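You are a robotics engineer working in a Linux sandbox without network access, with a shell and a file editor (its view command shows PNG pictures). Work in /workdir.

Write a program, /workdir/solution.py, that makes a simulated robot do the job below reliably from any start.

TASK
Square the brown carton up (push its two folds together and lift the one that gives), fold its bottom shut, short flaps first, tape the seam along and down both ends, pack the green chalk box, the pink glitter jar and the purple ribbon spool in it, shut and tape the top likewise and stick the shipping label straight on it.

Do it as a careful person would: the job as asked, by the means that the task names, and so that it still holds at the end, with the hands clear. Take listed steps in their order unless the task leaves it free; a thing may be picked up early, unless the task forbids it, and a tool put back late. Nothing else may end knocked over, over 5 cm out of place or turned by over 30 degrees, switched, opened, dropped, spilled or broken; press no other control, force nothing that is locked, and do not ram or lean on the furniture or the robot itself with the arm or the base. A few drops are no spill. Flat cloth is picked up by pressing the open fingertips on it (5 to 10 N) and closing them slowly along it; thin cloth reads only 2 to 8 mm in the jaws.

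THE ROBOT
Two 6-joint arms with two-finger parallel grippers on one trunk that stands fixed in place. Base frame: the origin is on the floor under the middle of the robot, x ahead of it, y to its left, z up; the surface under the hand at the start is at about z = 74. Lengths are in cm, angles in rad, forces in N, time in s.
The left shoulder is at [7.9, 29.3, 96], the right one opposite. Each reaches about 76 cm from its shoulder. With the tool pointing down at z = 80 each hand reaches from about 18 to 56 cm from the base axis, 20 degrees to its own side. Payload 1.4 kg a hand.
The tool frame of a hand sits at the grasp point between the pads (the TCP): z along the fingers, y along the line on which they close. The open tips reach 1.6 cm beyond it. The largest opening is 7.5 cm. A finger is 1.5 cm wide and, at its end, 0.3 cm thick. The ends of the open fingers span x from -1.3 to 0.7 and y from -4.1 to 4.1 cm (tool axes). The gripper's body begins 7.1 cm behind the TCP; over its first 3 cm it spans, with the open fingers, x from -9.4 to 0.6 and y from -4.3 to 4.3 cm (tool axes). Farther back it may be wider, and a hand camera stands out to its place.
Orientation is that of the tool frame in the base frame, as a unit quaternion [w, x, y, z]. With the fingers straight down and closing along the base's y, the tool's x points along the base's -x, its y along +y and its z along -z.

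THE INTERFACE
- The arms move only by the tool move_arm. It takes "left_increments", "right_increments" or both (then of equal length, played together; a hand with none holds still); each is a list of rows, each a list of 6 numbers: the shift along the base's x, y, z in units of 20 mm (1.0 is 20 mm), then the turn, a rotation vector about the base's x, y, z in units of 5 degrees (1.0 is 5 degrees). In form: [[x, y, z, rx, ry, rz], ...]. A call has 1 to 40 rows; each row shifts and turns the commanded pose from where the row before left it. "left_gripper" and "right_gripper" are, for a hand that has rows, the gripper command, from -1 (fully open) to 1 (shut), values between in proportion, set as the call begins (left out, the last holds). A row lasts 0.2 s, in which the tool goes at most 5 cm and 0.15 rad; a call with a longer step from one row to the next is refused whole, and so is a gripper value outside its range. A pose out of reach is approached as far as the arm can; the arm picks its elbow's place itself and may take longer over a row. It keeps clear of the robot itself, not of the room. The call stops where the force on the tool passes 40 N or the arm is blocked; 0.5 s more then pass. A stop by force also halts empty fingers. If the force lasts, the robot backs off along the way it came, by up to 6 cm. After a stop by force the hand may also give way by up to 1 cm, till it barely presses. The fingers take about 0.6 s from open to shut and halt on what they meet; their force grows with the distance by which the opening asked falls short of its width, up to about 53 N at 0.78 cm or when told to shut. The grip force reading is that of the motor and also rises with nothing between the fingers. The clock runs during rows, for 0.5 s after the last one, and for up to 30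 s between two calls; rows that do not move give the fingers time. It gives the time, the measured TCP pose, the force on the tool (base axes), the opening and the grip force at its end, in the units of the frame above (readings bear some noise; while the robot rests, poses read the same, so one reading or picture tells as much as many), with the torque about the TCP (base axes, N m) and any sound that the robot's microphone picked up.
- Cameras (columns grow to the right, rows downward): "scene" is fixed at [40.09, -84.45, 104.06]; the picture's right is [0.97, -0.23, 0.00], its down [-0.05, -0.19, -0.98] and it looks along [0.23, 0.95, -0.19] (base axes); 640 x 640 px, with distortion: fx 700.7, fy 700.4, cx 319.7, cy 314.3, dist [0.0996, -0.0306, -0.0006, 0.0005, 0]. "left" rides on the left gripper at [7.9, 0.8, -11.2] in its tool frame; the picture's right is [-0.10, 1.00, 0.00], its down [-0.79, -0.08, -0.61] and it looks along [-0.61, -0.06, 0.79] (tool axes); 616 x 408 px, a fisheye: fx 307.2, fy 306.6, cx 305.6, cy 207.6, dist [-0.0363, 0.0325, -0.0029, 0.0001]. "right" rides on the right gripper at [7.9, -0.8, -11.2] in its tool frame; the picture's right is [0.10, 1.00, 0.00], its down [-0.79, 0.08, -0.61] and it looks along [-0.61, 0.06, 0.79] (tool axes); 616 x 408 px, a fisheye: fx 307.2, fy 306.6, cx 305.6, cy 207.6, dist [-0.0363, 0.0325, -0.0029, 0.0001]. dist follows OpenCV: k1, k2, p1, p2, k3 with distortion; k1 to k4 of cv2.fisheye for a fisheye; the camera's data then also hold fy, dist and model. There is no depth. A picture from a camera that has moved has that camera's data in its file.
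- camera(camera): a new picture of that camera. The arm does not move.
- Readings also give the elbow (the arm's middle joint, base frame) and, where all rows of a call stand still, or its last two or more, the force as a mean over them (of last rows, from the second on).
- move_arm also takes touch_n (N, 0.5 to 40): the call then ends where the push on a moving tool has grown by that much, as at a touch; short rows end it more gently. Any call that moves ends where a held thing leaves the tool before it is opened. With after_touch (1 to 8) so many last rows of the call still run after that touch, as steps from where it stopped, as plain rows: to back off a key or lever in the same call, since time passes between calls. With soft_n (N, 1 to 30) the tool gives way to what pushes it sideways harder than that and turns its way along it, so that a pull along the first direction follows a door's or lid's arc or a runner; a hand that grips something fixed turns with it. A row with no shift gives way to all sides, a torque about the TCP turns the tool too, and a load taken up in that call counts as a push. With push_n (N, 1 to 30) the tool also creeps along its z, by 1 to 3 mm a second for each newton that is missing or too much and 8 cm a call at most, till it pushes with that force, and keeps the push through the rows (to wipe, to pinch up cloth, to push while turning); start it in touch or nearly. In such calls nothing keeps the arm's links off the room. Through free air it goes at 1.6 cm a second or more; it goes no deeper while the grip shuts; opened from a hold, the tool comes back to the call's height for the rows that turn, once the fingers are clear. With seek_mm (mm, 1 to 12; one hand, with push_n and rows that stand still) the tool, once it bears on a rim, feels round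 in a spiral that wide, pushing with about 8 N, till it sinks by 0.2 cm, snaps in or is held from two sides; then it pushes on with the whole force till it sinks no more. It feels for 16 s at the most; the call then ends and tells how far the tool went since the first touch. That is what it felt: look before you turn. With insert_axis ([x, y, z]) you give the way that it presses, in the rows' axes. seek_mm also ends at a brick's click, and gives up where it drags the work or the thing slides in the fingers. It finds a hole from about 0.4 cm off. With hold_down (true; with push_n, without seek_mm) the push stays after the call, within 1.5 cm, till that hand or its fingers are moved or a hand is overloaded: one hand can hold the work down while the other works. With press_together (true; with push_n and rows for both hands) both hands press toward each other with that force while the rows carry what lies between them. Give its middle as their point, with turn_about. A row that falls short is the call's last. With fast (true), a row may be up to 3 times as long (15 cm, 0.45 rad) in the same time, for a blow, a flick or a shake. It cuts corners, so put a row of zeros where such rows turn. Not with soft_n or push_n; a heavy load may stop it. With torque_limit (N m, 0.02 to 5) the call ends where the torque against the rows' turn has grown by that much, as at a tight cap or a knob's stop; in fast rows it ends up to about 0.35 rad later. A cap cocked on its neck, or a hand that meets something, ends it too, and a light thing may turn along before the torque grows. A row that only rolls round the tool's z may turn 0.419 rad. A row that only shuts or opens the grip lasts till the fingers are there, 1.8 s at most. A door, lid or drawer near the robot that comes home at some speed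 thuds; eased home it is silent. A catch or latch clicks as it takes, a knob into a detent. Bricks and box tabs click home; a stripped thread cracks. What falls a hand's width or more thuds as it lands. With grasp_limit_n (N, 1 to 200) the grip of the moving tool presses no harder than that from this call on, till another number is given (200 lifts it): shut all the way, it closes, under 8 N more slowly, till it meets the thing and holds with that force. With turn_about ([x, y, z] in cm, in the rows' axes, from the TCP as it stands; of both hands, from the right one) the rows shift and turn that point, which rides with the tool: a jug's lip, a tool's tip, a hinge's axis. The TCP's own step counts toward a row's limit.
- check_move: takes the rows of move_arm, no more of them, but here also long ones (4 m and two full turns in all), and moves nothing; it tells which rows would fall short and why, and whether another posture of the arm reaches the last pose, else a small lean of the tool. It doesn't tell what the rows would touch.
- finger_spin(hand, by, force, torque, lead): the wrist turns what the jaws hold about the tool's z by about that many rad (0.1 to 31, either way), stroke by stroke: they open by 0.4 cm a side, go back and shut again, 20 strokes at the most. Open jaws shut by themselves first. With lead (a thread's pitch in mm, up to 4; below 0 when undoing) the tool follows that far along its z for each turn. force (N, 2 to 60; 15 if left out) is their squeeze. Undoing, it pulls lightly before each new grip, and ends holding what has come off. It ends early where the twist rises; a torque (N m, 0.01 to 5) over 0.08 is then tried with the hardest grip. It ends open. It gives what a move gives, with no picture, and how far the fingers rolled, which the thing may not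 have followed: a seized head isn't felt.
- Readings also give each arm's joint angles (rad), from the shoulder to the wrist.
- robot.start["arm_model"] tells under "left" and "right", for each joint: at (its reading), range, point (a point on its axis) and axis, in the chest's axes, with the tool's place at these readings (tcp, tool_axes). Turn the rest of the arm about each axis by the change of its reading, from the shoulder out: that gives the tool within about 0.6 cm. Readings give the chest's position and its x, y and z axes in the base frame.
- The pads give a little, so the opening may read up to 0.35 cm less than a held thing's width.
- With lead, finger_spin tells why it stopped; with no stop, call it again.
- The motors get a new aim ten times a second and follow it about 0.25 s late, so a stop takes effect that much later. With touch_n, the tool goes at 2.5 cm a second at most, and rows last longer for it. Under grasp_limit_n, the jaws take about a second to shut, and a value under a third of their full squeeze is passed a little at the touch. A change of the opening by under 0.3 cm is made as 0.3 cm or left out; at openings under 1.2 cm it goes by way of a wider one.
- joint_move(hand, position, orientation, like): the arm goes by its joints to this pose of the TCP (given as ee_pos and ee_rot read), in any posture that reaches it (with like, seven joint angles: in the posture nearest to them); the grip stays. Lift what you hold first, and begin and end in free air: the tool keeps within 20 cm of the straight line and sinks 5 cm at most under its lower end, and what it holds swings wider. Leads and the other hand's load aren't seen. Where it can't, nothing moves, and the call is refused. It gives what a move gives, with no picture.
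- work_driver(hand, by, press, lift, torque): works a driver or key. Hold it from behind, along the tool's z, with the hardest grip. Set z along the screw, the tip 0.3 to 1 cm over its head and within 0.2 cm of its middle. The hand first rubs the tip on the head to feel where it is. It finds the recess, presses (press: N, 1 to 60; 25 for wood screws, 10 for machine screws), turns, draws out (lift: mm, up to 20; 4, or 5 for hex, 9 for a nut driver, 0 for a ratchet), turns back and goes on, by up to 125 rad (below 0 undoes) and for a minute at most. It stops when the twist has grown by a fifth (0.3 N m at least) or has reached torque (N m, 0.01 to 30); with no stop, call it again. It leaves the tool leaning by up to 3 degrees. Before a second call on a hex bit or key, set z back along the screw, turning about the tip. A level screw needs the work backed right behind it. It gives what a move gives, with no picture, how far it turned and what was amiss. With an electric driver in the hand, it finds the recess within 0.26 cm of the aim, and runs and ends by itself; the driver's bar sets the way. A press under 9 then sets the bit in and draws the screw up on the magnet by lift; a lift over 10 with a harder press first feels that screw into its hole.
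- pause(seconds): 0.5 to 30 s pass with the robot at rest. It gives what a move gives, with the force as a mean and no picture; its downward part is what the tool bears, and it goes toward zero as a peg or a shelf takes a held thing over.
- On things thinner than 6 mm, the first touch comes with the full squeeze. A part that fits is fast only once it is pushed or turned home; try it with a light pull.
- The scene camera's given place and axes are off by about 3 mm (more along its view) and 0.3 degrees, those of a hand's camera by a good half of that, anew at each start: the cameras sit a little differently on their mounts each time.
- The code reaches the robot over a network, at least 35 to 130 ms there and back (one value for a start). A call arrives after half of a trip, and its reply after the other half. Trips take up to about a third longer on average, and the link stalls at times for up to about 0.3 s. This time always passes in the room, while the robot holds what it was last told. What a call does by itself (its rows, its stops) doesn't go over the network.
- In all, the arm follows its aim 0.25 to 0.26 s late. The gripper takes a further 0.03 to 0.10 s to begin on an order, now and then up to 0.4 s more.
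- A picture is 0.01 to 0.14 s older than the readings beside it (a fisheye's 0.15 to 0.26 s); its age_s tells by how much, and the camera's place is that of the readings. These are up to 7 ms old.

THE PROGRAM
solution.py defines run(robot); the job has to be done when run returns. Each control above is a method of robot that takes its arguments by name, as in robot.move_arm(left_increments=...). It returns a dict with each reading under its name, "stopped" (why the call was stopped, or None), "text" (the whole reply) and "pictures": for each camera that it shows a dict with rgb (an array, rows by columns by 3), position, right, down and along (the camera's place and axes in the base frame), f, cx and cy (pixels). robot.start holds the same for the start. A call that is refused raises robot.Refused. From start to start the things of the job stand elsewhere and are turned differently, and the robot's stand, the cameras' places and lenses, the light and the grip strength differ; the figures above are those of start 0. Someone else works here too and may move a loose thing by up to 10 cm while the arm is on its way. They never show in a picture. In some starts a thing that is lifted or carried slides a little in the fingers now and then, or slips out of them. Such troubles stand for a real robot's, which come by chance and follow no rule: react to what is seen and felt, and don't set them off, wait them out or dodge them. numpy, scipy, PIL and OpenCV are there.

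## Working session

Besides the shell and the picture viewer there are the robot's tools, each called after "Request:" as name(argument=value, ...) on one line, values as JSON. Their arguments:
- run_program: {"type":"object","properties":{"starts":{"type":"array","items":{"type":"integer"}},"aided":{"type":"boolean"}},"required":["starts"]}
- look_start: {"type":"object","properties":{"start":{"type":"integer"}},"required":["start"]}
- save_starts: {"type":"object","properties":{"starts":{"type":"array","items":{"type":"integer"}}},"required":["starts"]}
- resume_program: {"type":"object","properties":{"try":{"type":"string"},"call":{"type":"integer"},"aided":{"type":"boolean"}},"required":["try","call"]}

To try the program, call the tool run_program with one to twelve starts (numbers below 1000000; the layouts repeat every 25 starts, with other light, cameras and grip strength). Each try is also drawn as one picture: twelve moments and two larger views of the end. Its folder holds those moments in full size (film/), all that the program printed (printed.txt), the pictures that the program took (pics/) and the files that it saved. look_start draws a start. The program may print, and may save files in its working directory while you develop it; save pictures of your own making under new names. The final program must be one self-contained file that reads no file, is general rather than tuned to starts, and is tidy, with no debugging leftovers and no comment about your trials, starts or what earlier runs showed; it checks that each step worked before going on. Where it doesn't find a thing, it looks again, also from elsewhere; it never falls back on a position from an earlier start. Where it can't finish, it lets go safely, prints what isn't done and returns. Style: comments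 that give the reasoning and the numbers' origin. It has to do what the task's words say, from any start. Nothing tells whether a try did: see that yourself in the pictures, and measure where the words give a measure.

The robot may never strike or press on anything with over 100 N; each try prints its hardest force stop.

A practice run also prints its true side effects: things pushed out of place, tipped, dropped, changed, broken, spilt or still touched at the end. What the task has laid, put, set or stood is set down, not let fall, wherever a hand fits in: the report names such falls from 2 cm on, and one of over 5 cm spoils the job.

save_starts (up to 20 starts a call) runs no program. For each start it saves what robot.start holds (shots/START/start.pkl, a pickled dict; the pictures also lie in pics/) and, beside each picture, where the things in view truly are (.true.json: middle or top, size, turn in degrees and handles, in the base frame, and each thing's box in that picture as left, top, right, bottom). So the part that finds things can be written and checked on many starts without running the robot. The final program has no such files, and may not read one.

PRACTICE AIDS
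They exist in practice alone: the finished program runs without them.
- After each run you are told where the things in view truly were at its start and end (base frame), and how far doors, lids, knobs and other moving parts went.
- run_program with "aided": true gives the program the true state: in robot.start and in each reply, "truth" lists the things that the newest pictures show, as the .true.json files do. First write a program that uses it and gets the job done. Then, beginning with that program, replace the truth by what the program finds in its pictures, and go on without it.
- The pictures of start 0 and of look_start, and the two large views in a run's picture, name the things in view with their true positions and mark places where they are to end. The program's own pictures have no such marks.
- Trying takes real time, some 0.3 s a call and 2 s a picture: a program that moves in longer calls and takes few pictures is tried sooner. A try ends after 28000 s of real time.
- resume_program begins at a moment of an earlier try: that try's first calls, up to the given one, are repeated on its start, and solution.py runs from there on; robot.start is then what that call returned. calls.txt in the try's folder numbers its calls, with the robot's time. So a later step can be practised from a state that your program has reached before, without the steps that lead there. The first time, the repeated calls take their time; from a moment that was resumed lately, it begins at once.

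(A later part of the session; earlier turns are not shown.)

```bash
cd /workdir; cat src/20_view.py src/22_fit.py src/25_shapes.py src/30_calib.py
```

```text
# ---------------------------------------------------------------- pictures

# Colours as (log R/G, log B/G) against the grey table, which takes out the light and the
# camera's cast, and the angle (degrees) by which a pixel's hue may differ. Read off pictures.
TINTS = {"card": (0.21, -0.31, 12), "floor": (0.11, -0.38, 25), "orange": (0.42, -0.8, 12), "blue": (-0.47, 0.42, 20),
         "green": (-0.6, -0.27, 20), "purple": (0.25, 0.48, 20), "pink": (0.14, 0.05, 28), "slate": (-0.08, 0.12, 35)}


class View:
    """A picture and its camera: projection both ways, and where each colour is."""

    def __init__(self, picture, arm=None, reading=None):
        self.rgb = np.asarray(picture["rgb"])[..., :3]
        self.focal = vec(picture["f"], picture.get("fy", picture["f"]))
        self.centre = vec(picture["cx"], picture["cy"])
        self.dist = np.array(picture.get("dist", np.zeros(5)), float)
        self.fisheye = picture.get("model") == "fisheye"
        self.pose = Pose(picture["position"], np.column_stack([picture[k] for k in ("right", "down", "along")]))
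        self.arm = arm
        if arm is not None:
            self.mount = reading.inv() @ self.pose
            self.q, self.flex = arm.read, arm.flex(arm.read, arm.push)
            self.pose = self.placed(arm.error)
        self.hidden = np.zeros(self.rgb.shape[:2], np.uint8)
        self.tints = {}

    def placed(self, error):
        return self.arm.true_pose(self.q, self.flex, error) @ self.mount

    def project(self, points, pose=None):
        pose = pose or self.pose
        local, k = (np.atleast_2d(points) - pose.p) @ pose.R, self.dist
        if self.fisheye:
            r = np.hypot(local[:, 0], local[:, 1]) + 1e-9
            t = np.minimum(np.arctan2(r, local[:, 2]), 1.6)
            xy = local[:, :2] * (t * np.polyval([k[3], k[2], k[1], k[0], 1], t * t) / r)[:, None]
        else:
            xy = np.clip(local[:, :2] / np.maximum(local[:, 2:], 1e-3), -1.2, 1.2)
            a, b = xy.T
            r2 = a * a + b * b
            xy = xy * np.polyval([k[4], k[1], k[0], 1], r2)[:, None] + np.column_stack(
                [2 * k[2] * a * b + k[3] * (r2 + 2 * a * a), k[2] * (r2 + 2 * b * b) + 2 * k[3] * a * b])
        return xy * self.focal + self.centre

    def sample(self, channel, points):
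        """A channel's values where points appear; nil outside the picture."""
        return map_coordinates(channel, self.project(points).T[::-1], order=1)

    def hide(self, groups):
        """Marks what the arms cover. groups: lists of balls, each list a convex piece."""
        for balls in groups:
            rays = balls[:, :3] - self.pose.p
            far = np.linalg.norm(rays, axis=1)
            seen = (rays @ self.pose.R[:, 2] > 0.3 * far) & (far > balls[:, 3] + 1)
            if seen.any():
                radii = self.focal[0] * np.tan(np.arcsin(balls[seen, 3] / far[seen]).clip(0, 0.8))
                rims = self.project(balls[seen, :3])[:, None] + radii[:, None, None] * circle(1, 0, 12)[:, :2]
                cv2.fillConvexPoly(self.hidden, cv2.convexHull(rims.reshape(-1, 2).astype(np.int32)), 1)

    def balance(self, last):
        """Measures colours against the table's, or against last where too little of it is in view."""
        rgb = gaussian_filter(self.rgb.astype(np.float32), (0.7, 0.7, 0)) + 3
        spots = table_grid(vec(35, -60), vec(65, 25), 1.0).reshape(-1, 3)
        seen = np.column_stack([self.sample(rgb[..., k] * (1 - self.hidden), spots) for k in range(3)])
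        seen = seen[(seen.min(1) > 60) & (seen.max(1) < (1.35 if last is None else 1.12) * (seen / (1 if last is None else last / last[1])).min(1))]
        self.grey = last
        if len(seen) > 300 or last is None:
            self.grey = np.median(seen[seen[:, 1] > 0.7 * np.percentile(seen[:, 1], 80)], 0) if len(seen) else np.full(3, 140.0)
        rgb /= self.grey
        self.light, self.chroma = rgb[..., 1], np.log(rgb[..., ::2] / rgb[..., 1:2])

    def tint(self, name):
        """For each pixel: 1 where it has that colour, -1 where it has another, 0 where one cannot tell."""
        if name not in self.tints:
            strength = np.linalg.norm(self.chroma, axis=2)
            if name == "white":  # 1.5 times as bright as the table and more; the closing fills in print
                score = 6 * (cv2.morphologyEx(self.light, cv2.MORPH_CLOSE, np.ones((5, 5))) - 1.25 - strength)
            elif name == "table":
                score = np.minimum(25 * (0.09 - strength), 6 * np.minimum(self.light - 0.45, 1.3 - self.light))
            else:
                *colour, spread = TINTS[name]
                along, across = (self.chroma @ np.array([colour, (-colour[1], colour[0])]).T / np.dot(colour, colour)).transpose(2, 0, 1)
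                off = np.degrees(np.abs(np.arctan2(across, along)))
                score = np.minimum(4 * along - (3 if name == "orange" else 2), 3 * (1 - off / spread))
                if name == "slate":
                    score = np.minimum(score, 8 * (0.7 - self.light))
            black = (self.light < 0.5) & (strength < 0.09) | (self.light < 0.1)  # grippers, print, the lens's rim
            self.tints[name] = np.where(black | (self.hidden > 0), 0, np.clip(score, -1, 1)).astype(np.float32)
        return self.tints[name]

    def edges(self, channel, points, outward, along, reach, least):
        """For points on a model's edges: the pixel within reach px where channel drops most
        on the way out, the edge's normal in the picture, and whether the drop is over least."""
        pixels = self.project(points)
        tangent = self.project(points + 0.1 * along) - pixels
        normal = tangent[:, ::-1] * (1, -1) / (np.linalg.norm(tangent, axis=1)[:, None] + 1e-9)
        normal *= np.sign(((self.project(points + 0.1 * outward) - pixels) * normal).sum(1))[:, None]
        t = np.arange(-reach - 2, reach + 2.01, 0.5)
        track = pixels[:, None] + normal[:, None] * t[None, :, None]
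        values = map_coordinates(channel, [track[..., 1], track[..., 0]], order=1, cval=np.nan)
        drop = np.nan_to_num(values[:, :-4] - values[:, 4:])
        i, rows = np.clip(drop.argmax(1), 1, drop.shape[1] - 2), np.arange(len(points))
        a, b, c = drop[rows, i - 1], drop[rows, i], drop[rows, i + 1]
        offset = t[i + 2] + 0.5 * np.clip((a - c) / (2 * (a - 2 * b + c) - 1e-9), -1, 1)
        return pixels + normal * offset[:, None], normal, b > least

    def brown(self):
        """Red less blue: high on card, about nil on the grey table and on the card's dark edges."""
        rgb = self.rgb.astype(np.float32)
        return gaussian_filter(rgb[..., 0] - rgb[..., 2], 0.7)


def sample_edges(segments, spacing=0.7):
    """(start, end, outward) segments as points with their outward and along directions."""
    points, outward, along = [], [], []
    for a, b, out in segments:
        a, b = np.asarray(a, float), np.asarray(b, float)
        for t in np.linspace(0, 1, int(np.linalg.norm(b - a) / spacing) + 2):
            points.append(a + t * (b - a))
            outward.append(out)
            along.append(unit(b - a))
    return np.array(points), np.array(outward, float), np.array(along)


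def table_grid(low, high, step, z=TABLE):
    """Points on a level, as an array by x and y."""
    x, y = np.meshgrid(np.arange(low[0], high[0], step), np.arange(low[1], high[1], step), indexing="ij")
    return np.stack([x, y, np.full_like(x, z)], axis=2)


def circle(radius, z, count=24):
    turn = np.linspace(0, 360, count, endpoint=False)
    return np.column_stack([radius * cosd(turn), radius * sind(turn), np.full(count, z)])


# ---------------------------------------------------------------- fitting models to pictures
# A model is a list of convex parts, (corner points, colour), the nearer ones last.

class Patch:
    """The part of a picture round a thing, redrawn as a pinhole camera aimed at it would see it,
    so that straight edges are straight."""

    def __init__(self, view, centre, radius):
        ray = centre - view.pose.p
        half = np.tan(np.arcsin(min(radius / np.linalg.norm(ray), 0.75)))
        self.view, self.pose = view, Pose(view.pose.p, axes(ray, x=view.pose.R[:, 0]))
        self.size = int(np.clip(2 * half * view.focal[0], 150, 330))
        self.focal = self.size / 2 / half
        u, v = np.meshgrid(*[(np.arange(self.size) - self.size / 2) / self.focal] * 2)
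        source = view.project(self.pose(np.column_stack([u.ravel(), v.ravel(), np.ones(u.size)])))
        self.source, self.tints = source.reshape(self.size, self.size, 2).astype(np.float32), {}

    def tint(self, name):
        if name not in self.tints:
            self.tints[name] = cv2.remap(self.view.tint(name), self.source, None, cv2.INTER_LINEAR)
        return self.tints[name]

    def masks(self, parts):
        """For each colour, the pixels in which the model shows it."""
        colours = list({colour for _, colour in parts})
        canvas = np.zeros((self.size, self.size), np.uint8)
        for points, colour in parts:
            local = (points - self.pose.p) @ self.pose.R
            pixels = local[:, :2] / np.maximum(local[:, 2:], 2) * self.focal + self.size / 2
            cv2.fillConvexPoly(canvas, cv2.convexHull((16 * pixels).astype(np.int32)), colours.index(colour) + 1, shift=4)
        return {colour: (canvas == k + 1).view(np.uint8) for k, colour in enumerate(colours) if colour}

    def evidence(self, parts):
        return sum(cv2.mean(self.tint(colour), mask)[0] * cv2.countNonZero(mask) for colour, mask in self.masks(parts).items())


def agreement(patches, parts):
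    """Of all pixels that have a colour in the model or in the pictures, the share that has it in both."""
    both = either = 0
    for patch in patches:
        masks = patch.masks(parts)
        near = cv2.dilate(sum(masks.values()), np.ones((patch.size // 10,) * 2, np.uint8)) > 0
        for colour, mask in masks.items():
            tint = patch.tint(colour)
            both += ((tint > 0) & (mask > 0)).sum()
            either += ((tint > 0) & near | (tint < 0) & (mask > 0)).sum()
    return both / (either + 100)


def fit(patches, model, guesses, steps):
    """The numbers for which model(*numbers) best covers its colours, and how well it then agrees.
    Every guess is improved a little, the best one to the end."""
    def improve(start, scale, tries):
        found = minimize(lambda u: -sum(patch.evidence(model(*u * steps)) for patch in patches), start, method="Nelder-Mead",
                         options={"initial_simplex": start + scale * np.vstack([0 * start, np.eye(len(start))]),
                                  "maxfev": tries * len(start), "xatol": 0.01, "fatol": np.inf})
        return found.fun, found.x

    best = min((improve(np.divide(guess, steps), 1, 15) for guess in guesses), key=lambda found: found[0])[1]
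    for scale in (-1, 0.3):
        best = improve(best, scale, 40)[1]
    return best * steps, agreement(patches, model(*best * steps))


def patches_of(views, centre, radius, count=4):
    """Patches from the nearest views that show centre and much of what is round it."""
    spots = centre + np.vstack([circle(0.2 * radius, 0, 8), circle(0.5 * radius, 0, 8)])
    shown = {view: view.sample(1.0 - view.hidden, spots).mean() for view in views}
    views = sorted((view for view in views if shown[view] > 0.4), key=lambda view: np.linalg.norm(view.pose.p - centre) / shown[view] ** 2)
    return [Patch(view, centre, radius) for view in views[:count]]


def colour_map(views, colour, grid):
    """The mean evidence of a colour on a grid of points, over the views that see each."""
    seen = np.array([view.sample(view.tint(colour), grid.reshape(-1, 3)) for view in views])
    return (seen.sum(0) / (np.abs(seen).sum(0) + 0.3)).reshape(grid.shape[:2])


def spot(views, colour, z, size, low, high):
    """The places, best first, where a blot of a colour and about that size lies on a level."""
    step = min(1.0, size / 12)
    grid = table_grid(low, high, step, z)
    blots = gaussian_filter(np.maximum(colour_map(views, colour, grid), 0), size / 3 / step, mode="constant")
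    peaks = np.argwhere((blots == maximum_filter(blots, int(size / step))) & (blots > max(0.02, 0.3 * blots.max())))
    return [grid[i, j] for i, j in sorted(peaks, key=lambda peak: -blots[tuple(peak)])[:3]]


# ---------------------------------------------------------------- the things on the table
# Each has its origin on the table; the sizes (cm) are measured in calibrated pictures.

def cuboid(low, high):
    return np.array([(x, y, z) for x in (low[0], high[0]) for y in (low[1], high[1]) for z in (low[2], high[2])], float)


def drum(radius, low, high):
    return np.vstack([circle(radius, low), circle(radius, high)])


LABEL = cuboid((-5, -3.1, 7.5), (5, 3.1, 7.5))
SHAPES = {
    "flat carton": [(cuboid((-16.7, -12, 0.5), (16.7, 12, 1.1)), "card")],
    "gun": [(drum(5.5, 0.5, 5.3) + (-10.5, 6.2, 0), "orange"), (circle(3.75, 5.3) + (-10.5, 6.2, 0), "blue"),
            (cuboid((-29.8, 2.3, 1.3), (-17, 4.4, 4.5)), "blue")],
    "chalk box": [(cuboid((-4.4, -2.6, 0), (4.4, 2.6, 2.4)), "green"), (cuboid((-3.9, -2.1, 2.4), (3.9, 2.1, 2.4)), None)],
    "glitter jar": [(drum(2.2, 1.95, 2.5), "pink"), (drum(2.3, 2.5, 3.6), None)],  # all else of it is as grey as the table
    "ribbon spool": [(drum(2.5, 0.2, 2.8), "purple"), (circle(2.6, 2.8), None), (circle(2.5, 2.8), "white")],
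    "feeder": [(cuboid((-1.4, -6, 0), (9.2, 6, 7.3)), "slate"), (LABEL, "white")],  # under the label's middle, x away from the robot
    "leaflet": [(np.array([(x, y, z) for x, z in ((0, 0), (13.4, 26.5)) for y in (-21, 21)]), "white")],
}
# To search for each: a colour of it, that colour's middle in its frame and width, and headings to try.
CLUES = {"flat carton": ("card", (0, 0, 1), 24, (0, 45, 90, 135)), "gun": ("orange", (-10.5, 6.2, 4.5), 10, range(0, 360, 30)),
         "chalk box": ("green", (0, 0, 1.8), 7, (0, 45, 90, 135)), "glitter jar": ("pink", (0, 0, 2.2), 4.5, (0,)),
         "ribbon spool": ("purple", (0, 0, 1.8), 5, (0,)), "feeder": ("slate", (4, 0, 5), 12, (-40, 0, 40)),
         "leaflet": ("white", (3, 0, 6), 24, (0,))}
EVERYWHERE = vec(20, -90), vec(95, 45)


def posed(pose, parts):
    return [(pose(points), colour) for points, colour in parts]


def refine(views, name, guesses):
    """The pose, near the guesses, in which a thing's shape fits the views best, and how well."""
    points = np.vstack([points for points, _ in SHAPES[name]])
    middle = (points.min(0) + points.max(0)) / 2
    centres = np.array([guess(middle) for guess in guesses])
    radius = 1.1 * np.linalg.norm(points - middle, axis=1).max() + 2 + np.ptp(centres, axis=0).max() / 2
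    patches = patches_of(views, centres.mean(0), radius)
    if not patches:
        return guesses[0], 0.0

    def pose(x, y, yaw=0.0):
        return flat(x, y, yaw) @ Pose(-middle * (1, 1, 0))

    free = 2 if name in ("glitter jar", "ribbon spool") else 3
    numbers, quality = fit(patches, lambda *numbers: posed(pose(*numbers), SHAPES[name]),
                           [vec(*guess(middle)[:2], heading(guess.R[:, 0]))[:free] for guess in guesses],
                           vec(radius / 8, radius / 8, 10)[:free])
    return pose(*numbers), quality


def search(views, name, area=EVERYWHERE):
    """Looks for a thing all over an area: its pose and how well it fits there."""
    colour, middle, size, headings = CLUES[name]
    found = [refine(views, name, [flat(*place[:2], yaw) @ Pose(vec(-1, -1, 0) * middle) for yaw in headings])
             for place in spot(views, colour, TABLE + middle[2], size, *area)]
    return max(found, key=lambda found: found[1], default=(None, 0.0))


# ---------------------------------------------------------------- the flat carton
# Frame: origin on the table under its middle, x from the raised fold (where the long wall
# lies on top) to the low fold, y along the folds. Sizes are fitted to its outline in pictures.

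def flat_outline(slots):
    """Edges of the flat carton's upper face, which slopes from 1.25 cm to 0.76 at the low fold."""
    segments = [((-17, -4.5, 1.25), (-17, 4.5, 1.25), -X), ((17, -4.2, 0.76), (17, 4.2, 0.76), X)]
    for g in (1, -1):
        segments += [((-16.2, 12.12 * g, 1.25), (2.2, 12.12 * g, 1.25), g * Y),
                     ((3.8, 11.8 * g, 1.23), (16.1, 11.8 * g, 0.79), g * Y),
                     ((-16.67, 5.6 * g, 1.25), (-16.67, 11.6 * g, 1.25), -X),
                     ((16.62, 5.4 * g, 0.77), (16.62, 11.3 * g, 0.77), X)]
        if slots:
            segments += [((2.65, 5.8 * g, 1.25), (2.65, 11.2 * g, 1.25), X),
                         ((3.28, 5.8 * g, 1.24), (3.28, 11.2 * g, 1.24), -X)]
    return sample_edges(segments)


def match_flat(view, carton):
    """Finds the flat carton's outline in one picture, letting the camera move freely about the
    tool. Returns model points, their pixels and the edges' normals, or None."""
    channel, first = view.brown(), view.pose
    pivot, move = first(vec(0, 0, 13)), np.zeros(6)

    def moved(m):
        return first.turned(exp(m[3:]), pivot) + m[:3]

    for reach in (35, 20, 10, 4, 2.5, 2):
        points, outward, along = flat_outline(reach < 5)
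        view.pose = moved(move)
        pixels, normals, ok = view.edges(channel, carton(points), outward @ carton.R.T, along @ carton.R.T, reach, 12)
        view.pose = first
        if ok.sum() < 40:
            return None
        points, pixels, normals = points[ok], pixels[ok], normals[ok]

        def misses(m):
            off = ((view.project(carton(points), moved(m)) - pixels) * normals).sum(1)
            return np.r_[off, m[:3] * 0.3, m[3:] * 3]

        move = least_squares(misses, move, loss="cauchy", f_scale=max(0.5, reach / 5), max_nfev=12).x
    close = np.abs(misses(move)[:-6]) < 1.0
    return (points[close], pixels[close], normals[close]) if close.sum() > 90 else None


def calibrate(rig, carton, matches):
    """Fits both arms' errors and the carton's place to all pictures of it at once."""
    # How far each unknown is expected to be off: joint zeros, hand mount, the arm's foot;
    # then the fixed camera (3 mm and 0.3 degrees by its data sheet).
    arm_spread = np.r_[np.radians([1, 1.5, 1.5, 3, 2, 2]), [0.3] * 3, np.radians([0.5] * 3), [0.25] * 3]
    spread = np.r_[arm_spread, arm_spread, [0.3] * 3, np.radians([0.3] * 3)]

    def misses(u):
        e, place, out = u[:36] * spread, flat(*u[36:]), [u[:36] * 2.5]
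        for view, (points, pixels, normals) in matches:
            if view.arm is None:
                pose = view.pose @ Pose(e[30:33], exp(e[33:]))
            else:
                pose = view.placed(e[:15] if view.arm.side == "left" else e[15:30])
            out.append(((view.project(place(points), pose) - pixels) * normals).sum(1) * 0.5)
        return np.concatenate(out)

    u = np.r_[rig.arms["left"].error, rig.arms["right"].error, np.zeros(6)] / spread
    u = least_squares(misses, np.r_[u, carton.p[:2], heading(carton.R[:, 0])], max_nfev=10).x
    for side, error in zip(SIDES, (u[:30] * spread[:30]).reshape(2, 15)):
        arm = rig.arms[side]
        q = arm.joints(arm.aim)[0]
        arm.error = error
        arm.aim = arm.true_pose(q, arm.flex(q, arm.push))
    return flat(*u[36:]), np.median(np.abs(misses(u)[36:])) * 2


PARK = {side: Pose((27, 52 * g, 99), rot(Y, -20) @ DOWN) for side, g in SIDES.items()}
GAZE = unit((-0.42, 0, 0.9))  # a line of sight (tool axes) that passes clear over the fingers


def survey_poses(rig, side, target, count):
    """Poses that look at target with the joints as differently set as can be."""
    random, found = np.random.default_rng(1), []
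    for _ in range(6000):
        ray = unit(vec(random.uniform(-0.5, 0.9), random.uniform(-0.9, 0.9), -1))
        eye = target - ray * random.uniform(27, 42)
        R = axes(ray, x=rot(Z, random.uniform(-110, 110)) @ -X) @ axes(GAZE, x=X).T
        pose = tip_at(eye, R, CAMERA)
        hand = pose([(0, 0, 2), (-10, 0, -6), CAMERA])
        if hand[:, 0].min() < 23 or hand[:, 0].max() > 58 or hand[:, 2].min() < 86:
            continue
        q, margin = inverse(side, pose)
        if margin > 0.15:
            found.append((q, pose))
        if len(found) == 150:
            break
    chosen = found[:1]
    while 0 < len(chosen) < min(count, len(found)):
        chosen.append(max(found, key=lambda a: min(np.linalg.norm((a[0] - b[0]) * (2, 1, 1, 1, 1, 0.6)) for b in chosen)))
    order, q = [], rig.arms[side].read
    while chosen:
        q, pose = chosen.pop(int(np.argmin([np.abs(a[0] - q).max() for a in chosen])))
        order.append(pose)
    return order


def survey(rig, carton):
    matches = []
    scene = rig.look("scene")
    rig.play({side: rig.swing(side, PARK[side]) for side in SIDES})
    scene = rig.look("scene")
    match = match_flat(scene, carton)
    if match:
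        matches.append((scene, match))
    for side in ("right", "left"):
        for pose in survey_poses(rig, side, carton.p, 8):
            path = rig.swing(side, pose)
            if min(p(TIP)[2] for p in path) < 84:
                continue
            rig.play({side: path}, rest=2)
            view = rig.look(side)
            match = match_flat(view, carton)
            if match:
                matches.append((view, match))
        rig.play({side: rig.swing(side, PARK[side])})
    carton, miss = calibrate(rig, carton, matches)
    note("calibrated", len(matches), miss, carton.p, heading(carton.R[:, 0]), [np.r_[np.degrees(a.error[:6]), a.error[6:9], a.error[12:]] for a in rig.arms.values()])
    return carton
```

```bash
cd /workdir; cat src/40_box.py src/50_flaps.py src/60_tape.py src/70_pack.py
```

```text
# ---------------------------------------------------------------- the squared carton
# Frame: origin in the middle of its body, x along the seams and toward the left arm.

HALF = vec(10.35, 7.33, 5.28)  # half of the shut carton's outer size
FLAP = 7.0
OPEN_HALF = 5.1 + FLAP  # from the middle to the edge of a long flap that stands open


def pivot_grip(side):
    """Tool pose, about a point of an end wall, that touches it with one corner of one fingertip."""
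    splay, pitch, roll, tip = {"left": (40, 90, 225, (-1.3, 2.3, 1.6)), "right": (72, 30, 30, (0.7, -2.3, 1.6))}[side]
    inward = -SIDES[side] * X
    fingers = inward * cosd(splay) - (Y * cosd(pitch) + Z * sind(pitch)) * sind(splay)
    return tip_at(SIDES[side] * HALF[0] * X, axes(fingers, x=inward) @ rot(Z, roll), vec(*tip))


def quarter_turn(rig, start, end, hold, foot):
    """Lifts the carton between two fingertips set on its end walls beside its centre of mass: its
    own weight then turns it a quarter turn, top away from the robot, and it is set down so.
    start, end: level frames over its middle; hold, foot: (y, z) of the fingertips and of the far
    lower edge in the first."""
    first = start @ Pose((0, *hold))
    high = first + (TABLE + np.hypot(*np.subtract(hold, foot)) + 1.2 - first.p[2]) * Z
    last = flat(*end((0, -hold[1], 0))[:2], heading(end.R[:, 0]), TABLE + hold[0] - foot[0] - 0.3)

    def at(side, pose, out=-0.3):
        return pose @ (pivot_grip(side) + SIDES[side] * out * X)

    def carry(pose, speed, squeeze=8.0, **options):
        count = int(np.linalg.norm(at("left", pose).p - rig.aim("left").p) / speed) + 3
        rig.play({side: [rig.aim(side).toward(at(side, pose), (k + 1) / count) for k in range(count)] for side in SIDES},
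                 pushes={side: -g * squeeze * pose.R[:, 0] for side, g in SIDES.items()}, **options)
        B=true_box(rig); note(f'#{rig.robot.n}','pose z %.1f'%pose.p[2],'angle %.0f'%np.degrees(np.arctan2(B.R[:,2]@pose.R[:,1],-B.R[2,2])),'tilt %.0f yaw %.0f'%(57*B.R[2,0],wrap(heading(B.R[:,0])-heading(pose.R[:,0]))),[f1(B.inv()((rig.where(s)@pivot_grip(s).inv())(SIDES[s]*HALF[0]*X))) for s in SIDES])

    travel(rig, "left", at("left", first, 3), gap=4.0)
    travel(rig, "right", at("right", first, 3), gap=4.0)
    carry(first, 0.5, 0)
    carry(first, 0.5)
    carry(first.toward(high,0.5), 0.4)
    carry(high, 0.4, rest=4)
    carry(last + (high.p[2] - last.p[2]) * Z, 0.8)
    carry(last, 0.4)
    carry(last, 0.5, 0)
    rig.play({side: rig.line(side, at(side, last, 3), speed=0.7) for side in SIDES})


def pinch(pitch, splay, flip):
    """Tool pose, in the lying carton's frame, that pinches the upper bottom flap halfway along,
    the fingers pitch degrees off the flap's plane and splay degrees off the crease."""
    lean = vec(0, -cosd(pitch), -sind(pitch))
    return Pose(vec(0, 5.1, 7.15) - 3.5 * lean, axes(X * cosd(splay) + lean * sind(splay), y=flip * np.cross(lean, X)))


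def stand_up(rig, lying, place):
    stood = place @ Pose(R=rot(X, 90)) + OPEN_HALF * Z
    foot = place(vec(0, HALF[1], 0))

    def tilted(angle):
        return stood.turned(rot(place.R[:, 0], angle - 90), foot)

    options = []
    for side, splay, flip in (("left", 130, 1), ("left", 135, 1), ("right", 55, -1), ("right", 85, -1), ("right", 105, -1), ("right", 115, -1)):
        def fits(pose):
            return rig.margin(side, pose) > 0.06 and to_block(arm_balls(side, inverse(side, pose)[0], hand_balls(6))[:-8], *FIXED["stand"]) > 1.5

        low = next((p for p in range(20, 50, 3) if fits(lying @ pinch(p, splay, flip) + (7 * lying.R[:, 1] - 1.8 * Z))), 90)
        high = next((p for p in range(90, 50, -2) if fits(tilted(p) @ pinch(0, splay, flip) + 4 * Z) and fits(stood @ pinch(p - 90, splay, flip) + 4 * Z)), 0)
        options.append((2 * high - low, low, high, side, splay, flip))
    _, low, high, r, *grasp = max(options)
    note(options)
    other = "left" if r == "right" else "right"
    first = lying @ pinch(low, *grasp)
    near = 7 * lying.R[:, 1]
    level = (0.6 - 3.5 * sind(low)) * Z
    rig.room["carton"] = (lying, vec(HALF[0], OPEN_HALF, HALF[1]))
    travel(rig, other, PARK[other])
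    travel(rig, r, first + (near + level), gap=6.0)
    rig.go(r, first + level, speed=1.2); st(rig,'in',r); showbox(rig)
    rig.go(r, first + 1.0 * Z, speed=0.6, gap=0, rest=1); st(rig,'shut',r); showbox(rig)
    corners = np.array([(0, y, z) for y in (-OPEN_HALF, OPEN_HALF) for z in (-HALF[1], HALF[1])])
    way, end = [], tilted(high)
    for t in np.linspace(0, 1, 21)[1:]:
        pose = lying.toward(end, t)
        pose += (TABLE + 4.0 * min(1, 2 * t) - pose(corners)[:, 2].min()) * Z
        way.append(pose @ pinch(low * max(0, 1 - 1.5 * t) ** 1.5, *grasp))
    rig.play({r: way}); st(rig,'most',r); showbox(rig,'','scene')
    rig.go(r, end @ pinch(0, *grasp), speed=0.7); st(rig,'foot',r); showbox(rig)
    rig.go(r, stood @ pinch(high - 90, *grasp), speed=0.7); st(rig,'end',r); showbox(rig)
    rig.grip(r, 4); showbox(rig)
    rig.shift(r, 6 * Z - 4 * rig.aim(r).R[:, 2], speed=1)
    rig.room["carton"] = (place + OPEN_HALF * Z, vec(HALF[0], HALF[1], OPEN_HALF))


# ---------------------------------------------------------------- flaps
# The lid frame has its origin in the middle of the upper rim, level with the long flaps'
# creases; x runs along the seam toward the left arm, y toward the robot.

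NO_PUSH = np.zeros(3)


def aslant(bearing, lean):
    """Tool axes with the fingers down, the hand leaning by lean degrees toward bearing, and the
    fingers' straight edge below."""
    out = rot(Z, bearing) @ X
    return axes(-out * sind(lean) - Z * cosd(lean), x=out)


def fold_pair(rig, lid, inward, tools, stages, force, gaps):
    """Both hands fold two facing flaps at once, so that their pushes on the light carton cancel.
    tools(side, angle): the point of the crease to work over, the tool's axes and its point that
    touches. stages: the left and right flap's angle after each call."""
    def point(side, angle):
        along, normal = inward[side] * sind(angle) + Z * cosd(angle), inward[side] * cosd(angle) - Z * sind(angle)
        crease, R, tip = tools(side, angle)
        return lid @ tip_at(crease + 5.4 * along - 0.2 * normal, R, tip), lid.R @ normal

    start = {side: point(side, 0)[0] for side in SIDES}
    away = {side: -lid.R @ inward[side] * 1.2 for side in SIDES}
    for side in SIDES:
        travel(rig, side, start[side] + (away[side] + 4 * Z), gap=gaps[side])
    rig.play({side: rig.line(side, start[side] + away[side], start[side], speed=0.8) for side in SIDES}); st(rig,'at'); showbox(rig)
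    now, forces = dict.fromkeys(SIDES, 0), dict.fromkeys(SIDES, force)
    for stage in stages:
        goal = dict(zip(SIDES, stage))
        for _ in range(3):
            rows = max(3, int(max(goal[side] - now[side] for side in SIDES) / 5))
            rig.play({side: [point(side, a)[0] for a in np.linspace(now[side], goal[side], rows + 1)[1:]] for side in SIDES},
                     pushes={side: forces[side] * point(side, goal[side])[1] for side in SIDES}); st(rig,str(stage)); showbox(rig)
            now, behind = goal, {side: -rig.lag(side) @ point(side, goal[side])[1] for side in SIDES}
            for side in SIDES:
                forces[side] = np.clip(forces[side] + np.clip(1.2 * behind[side], -1.5, 2), 1, 10)
            note('    behind',behind,forces)
            if max(behind.values()) < 1.2:
                break
    return point


def fold_short(rig, lid):
    def tools(side, angle):
        crease = vec(10.17 * SIDES[side], 0, -0.4)
        if side == "left":
            return crease, aslant(0, np.interp(angle, (0, 45, 105, 150), (85, 50, 45, 25))), TIP
        return crease, aslant(95, np.interp(angle, (0, 90, 150), (25, 25, 22))), vec(0.2, -1.75, 1.6)

    point = fold_pair(rig, lid, {side: -g * X for side, g in SIDES.items()}, tools,
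                      [(a, a) for a in (9, 25, 45, 70, 105, 150)], 3.0, {"left": 3.0, "right": 3.5})
    rig.robot.pause(seconds=6)
    rig.play({side: [point(side, a)[0] for a in np.linspace(142, 85, 8)] for side in SIDES}, pushes=dict.fromkeys(SIDES, NO_PUSH))
    rig.play({side: rig.line(side, rig.aim(side) + (-5 * rig.aim(side).R[:, 2] + 3 * Z)) for side in SIDES}); showbox(rig)


def crease_long(rig, lid, g):
    """Pinches a long flap (g = 1: the near one) by its corner and rolls it in. A pinch turns it
    by torque alone, where a push from the side would slide the light carton away."""
    def at(angle, back=0.0):
        along = -g * Y * sind(angle) + Z * cosd(angle)
        z = -X * cosd(17) - along * sind(17)
        return lid @ Pose(vec(9.0, 7.15 * g, 0) + 5.4 * along - back * z, axes(z, x=-along))

    travel(rig, "left", at(0, 5), gap=5.0)
    rig.go("left", at(0), speed=1.0); st(rig,'in','left'); showbox(rig)
    rig.grip("left", 0); st(rig,'shut','left'); showbox(rig)
    rig.play({"left": [at(0)] * 2}, pushes={"left": -5 * Z})
    rig.play({"left": [at(a) for a in np.linspace(0, 40, 11)]}); st(rig,'40','left'); showbox(rig)
    rig.play({"left": [at(a) for a in np.linspace(44, 76, 10)]}, rest=12); st(rig,'80','left'); showbox(rig)
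    rig.play({"left": [at(a) for a in np.linspace(72, 46, 7)]}, pushes={"left": NO_PUSH})
    rig.grip("left", 3.0); showbox(rig)
    rig.go("left", at(46, 5), speed=1.2); showbox(rig)


def hold_shut(rig, lid, x=4.0):
    """Presses both creased long flaps down with the left hand's fingers, one on each."""
    def at(z):
        return lid @ tip_at(vec(x, 0, z), aslant(0, 40), vec(0.5, 0, 1.6))

    travel(rig, "left", at(8), gap=7.5)
    rig.go("left", at(3.5), speed=0.7); st(rig,'on','left'); showbox(rig)
    rig.go("left", at(2), speed=0.4, gap=5.5, push=-4 * Z); st(rig,'half','left'); showbox(rig)
    rig.go("left", at(0.2), speed=0.4, gap=4.5, push=-10 * Z); st(rig,'down','left'); showbox(rig)


# ---------------------------------------------------------------- the tape gun
# Frame: origin in the middle of its pressure roller, x from the handle to the head, y toward
# the blade and the roll, z up while it lies on its side plate.

ROLLER = 1.2  # radius
GUN_LEVEL = TABLE + 2.9  # height of its middle plane while it lies
GUN_WEIGHT, GUN_MIDDLE = 3.5, vec(-12, 5, 0)
GUN_BALLS = np.array([(0, 0, z, 1.4) for z in (-1.6, 0, 1.6)] + [(-3, 1.5, z, 1.8) for z in (-1.2, 1.2)]
                     + [(-10.5 + 2.8 * cosd(t), 6.2 + 2.8 * sind(t), 0, 2.9) for t in range(0, 360, 45)]
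                     + [(x, 3.35, 0, 1.9) for x in np.arange(-28.5, -14, 2.5)])


def gun_block(gun):
    return gun @ Pose((-14.2, 5.1, 0)), vec(15.7, 6.6, 2.9)


def on_handle(x, tilt, camera_to_head):
    """Tool pose, in the gun's frame, of a grip from above on its handle."""
    return Pose((x, 3.35, -0.4), axes(vec(sind(tilt), 0, -cosd(tilt)), y=-Y if camera_to_head else Y))


CARRY_GRIP, WORK_GRIP = on_handle(-23, 10, False), on_handle(-19, 10, True)


def burden(rig, grip):
    """Tells the right arm that it bears the gun in this grip, or (None) nothing."""
    arm = rig.arms["right"]
    arm.weight, arm.held, arm.push_at = 0.0, np.zeros((0, 4)), TIP
    if grip:
        arm.weight, arm.weight_at = GUN_WEIGHT, grip.inv()(GUN_MIDDLE)
        arm.held, arm.push_at = placed(grip.inv(), GUN_BALLS), grip.inv().p


def take_gun(rig, gun, grip):
    rig.room["gun"] = gun_block(gun)
    travel(rig, "right", gun @ grip + 7 * Z, gap=6.0)
    rig.go("right", gun @ grip, speed=1.0)
    rig.grip("right", 0); st(rig,'gun','right')
    burden(rig, grip)
    del rig.room["gun"]
    rig.shift("right", 5 * Z, speed=1.0)


def lay_gun(rig, gun, grip):
    travel(rig, "right", gun @ grip + 4 * Z, speed=2.2)
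    rig.go("right", gun @ grip, speed=0.7)
    burden(rig, None)
    rig.grip("right", 6.0)
    rig.shift("right", 7 * Z)
    rig.room["gun"] = gun_block(gun)


def upright_gun(x, z, lean):
    """The gun in the lid frame: roller at (x, z), the handle leaning lean degrees the way it goes."""
    along, toward_blade = vec(-sind(lean), 0, -cosd(lean)), vec(-cosd(lean), 0, sind(lean))
    return Pose((x, 0, z), np.column_stack([along, toward_blade, np.cross(along, toward_blade)]))


def tape_seam(rig, top, grip):
    """Rolls one strip up the right end, along the seam and down the left end. top: the lid
    frame on the flaps' upper face. The left hand holds the flaps down when it begins."""
    wall = HALF[0] + ROLLER

    def roll(x, z, lean, ahead, down, speed=0.5, rest=0):
        rig.go("right", top @ upright_gun(x, z, lean) @ grip, speed=speed, spin=0.05, push=top.R @ vec(ahead, 0, -down), rest=rest)
        at = (top.inv() @ rig.where("right") @ grip.inv()).p
        b=top.inv()@true_box(rig); note(f'#{rig.robot.n}',(round(x,1),round(z,1),lean,ahead,down),'at',f1(at),'F',f0(rig.reply['right_wrist_force']@top.R),'box',f1(b.p),'tilt',f0(b.R[:2,2]*57))
        return at

    roll(-wall, -5.5, -10, 0, 0)
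    roll(-wall, -5.5, -10, 3.5, 0, rest=2)
    roll(-wall, -0.2, -10, 3.5, 0)
    for z in np.arange(0.2, 2.5, 0.4):
        x = roll(-wall, z, -10, 3.5, 0)[0]
        if x > -HALF[0]:
            break
    rig.arms["right"].aim, rig.arms["right"].push = top @ upright_gun(x, ROLLER, -10) @ grip, -4.5 * Z
    roll(-4, ROLLER, -10, 0.3, 5)
    rig.play({"left": [rig.aim("left")] * 2}, pushes={"left": NO_PUSH})
    brace = top @ tip_at(vec(2, -5.6, 0), aslant(-50, 60), vec(0.5, 0, 1.6))
    rig.go("left", rig.aim("left") + (3 * Z + 2 * top.R[:, 0]), speed=1); showbox(rig)
    rig.go("left", brace + 3 * Z, brace + 1.5 * Z, gap=0)
    rig.go("left", brace, speed=0.5)
    rig.play({"left": [brace] * 3}, pushes={"left": -10 * Z}); st(rig,'brace','left'); showbox(rig)
    roll(2, ROLLER, 20, 0.3, 5)
    roll(9.5, ROLLER, 55, 0.3, 5)
    checkpoint('far',rig,L=top)
    for x in np.arange(10.2, 14, 0.6):
        if roll(x, ROLLER, 55, 0.3, 5)[2] < 0.5:
            break
    rig.arms["right"].aim, rig.arms["right"].push = top @ upright_gun(wall, -0.4, 55) @ grip, NO_PUSH
    roll(wall, -1.0, 55, -3.5, 0, speed=0.2)
    roll(wall, -6, 55, -3.5, 0.3)
    checkpoint('down',rig,L=top)
    for lean in (48,41,34,27):
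        roll(wall, -6, lean, -3.5, 0)
    roll(wall, -6, 27, 0, 0)
    roll(wall + 3, -6, 27, 0, 0)
    roll(wall + 4, 3, 27, 0, 0, speed=1)


# ---------------------------------------------------------------- the things to pack
# Frame of each: origin under its middle, x along its length.

ITEMS = {"chalk box": vec(8.8, 5.2, 2.4), "glitter jar": vec(4.6, 4.6, 3.6), "ribbon spool": vec(5.2, 5.2, 2.8)}


def item_block(name, pose):
    return pose + ITEMS[name][2] / 2 * Z, ITEMS[name] / 2


def carry_carton(rig, box, goal):
    """Pinches the near long flap of the open carton and takes the carton to goal, its far edge
    just trailing on the table. Both are frames on the table under its middle."""
    way = [box.toward(goal, t) for t in np.linspace(0, 1, 16)]
    grips = [Pose((x, 7.15, 15.2), aslant(bearing, lean)) for x in (-4, 0, 4) for bearing in (0, 180) for lean in range(-20, 21, 10)]
    grip = max(grips, key=lambda grip: ease(rig, "right", [pose @ grip for pose in way[::5]], 5, ("carton",)))
    note('carry ease',ease(rig, "right", [pose @ grip for pose in way[::5]], 5, ("carton",)))
    travel(rig, "right", eased(rig, "right", box @ grip + 6 * Z), gap=5.0)
    rig.go("right", box @ grip, speed=1.2)
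    rig.grip("right", 0); st(rig,'pinch','right'); showbox(rig)
    rig.play({"right": [pose @ grip + 0.8 * Z for pose in way] + [goal @ grip]}); showbox(rig)
    rig.grip("right", 4.0)
    rise(rig, "right", 6)
    rig.room["carton"] = (goal + 8.7 * Z, vec(HALF[0], HALF[1], 8.7))


def item_grip(name, bearing, lean, along=0.0):
    """Tool pose, in a thing's frame, whose fingertips reach 1.5 cm down its sides."""
    return Pose((along * cosd(bearing), 0, ITEMS[name][2] - 1.5), aslant(bearing, lean)) @ Pose((0.3, 0, -1.6 + abs(lean) / 90))


def take_item(rig, name, item, grip):
    travel(rig, "left", eased(rig, "left", item @ grip + 6 * Z), gap=7.5)
    rig.go("left", item @ grip + 2.5 * Z)
    rig.settle("left")
    rig.go("left", item @ grip, speed=0.6)
    rig.grip("left", 0, grasp_limit_n=20); st(rig,name,'left')
    del rig.room[name]
    rig.arms["left"].held = placed(grip.inv(), np.array([(x, 0, 1.5, 3.0) for x in np.array([-0.5, 0.5]) * (ITEMS[name][0] - 4.6)]))
    rise(rig, "left", 6)


def let_go(rig, name, height):
    rig.grip("left", ITEMS[name][1] + 0.9)
    rig.arms["left"].held = np.zeros((0, 4))
    rise(rig, "left", height, speed=1.2)


def pack_item(rig, name, item, box, place):
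    """Takes a thing and sets it down in the open carton. The hand with its camera is longer than
    the carton, so it leans away from the camera, which then clears the flaps. place: the TCP,
    the bearing of the camera and the lean, in the carton's frame."""
    grips = [item_grip(name, bearing, lean, 2.0 * (name == "chalk box")) for bearing in range(0, 360, 180 if name == "chalk box" else 20)
             for lean in (-20, -10, 0, 10)]
    scores = [min(ease(rig, "left", [item @ grip, item @ grip + 6 * Z], ignore=(name, "table")), 1.5) + 0.5 * grip.R[2, 0] * -1 for grip in grips]
    grip = grips[int(np.argmax(scores))]; note(name,max(scores),grip.R[:,2])
    take_item(rig, name, item, grip)
    inside = box @ place
    way = [eased(rig, "left", inside + h * Z) for h in (18, 14, 11, 8, 5, 2, 0)]
    travel(rig, "left", way[0])
    rig.go("left", way[1]); st(rig,'over','left'); showbox(rig)
    rig.settle("left")
    rig.go("left", *way[2:], speed=0.8); st(rig,'in','left'); showbox(rig); showitem(rig,name)
    let_go(rig, name, 16); showbox(rig); showitem(rig,name)
```

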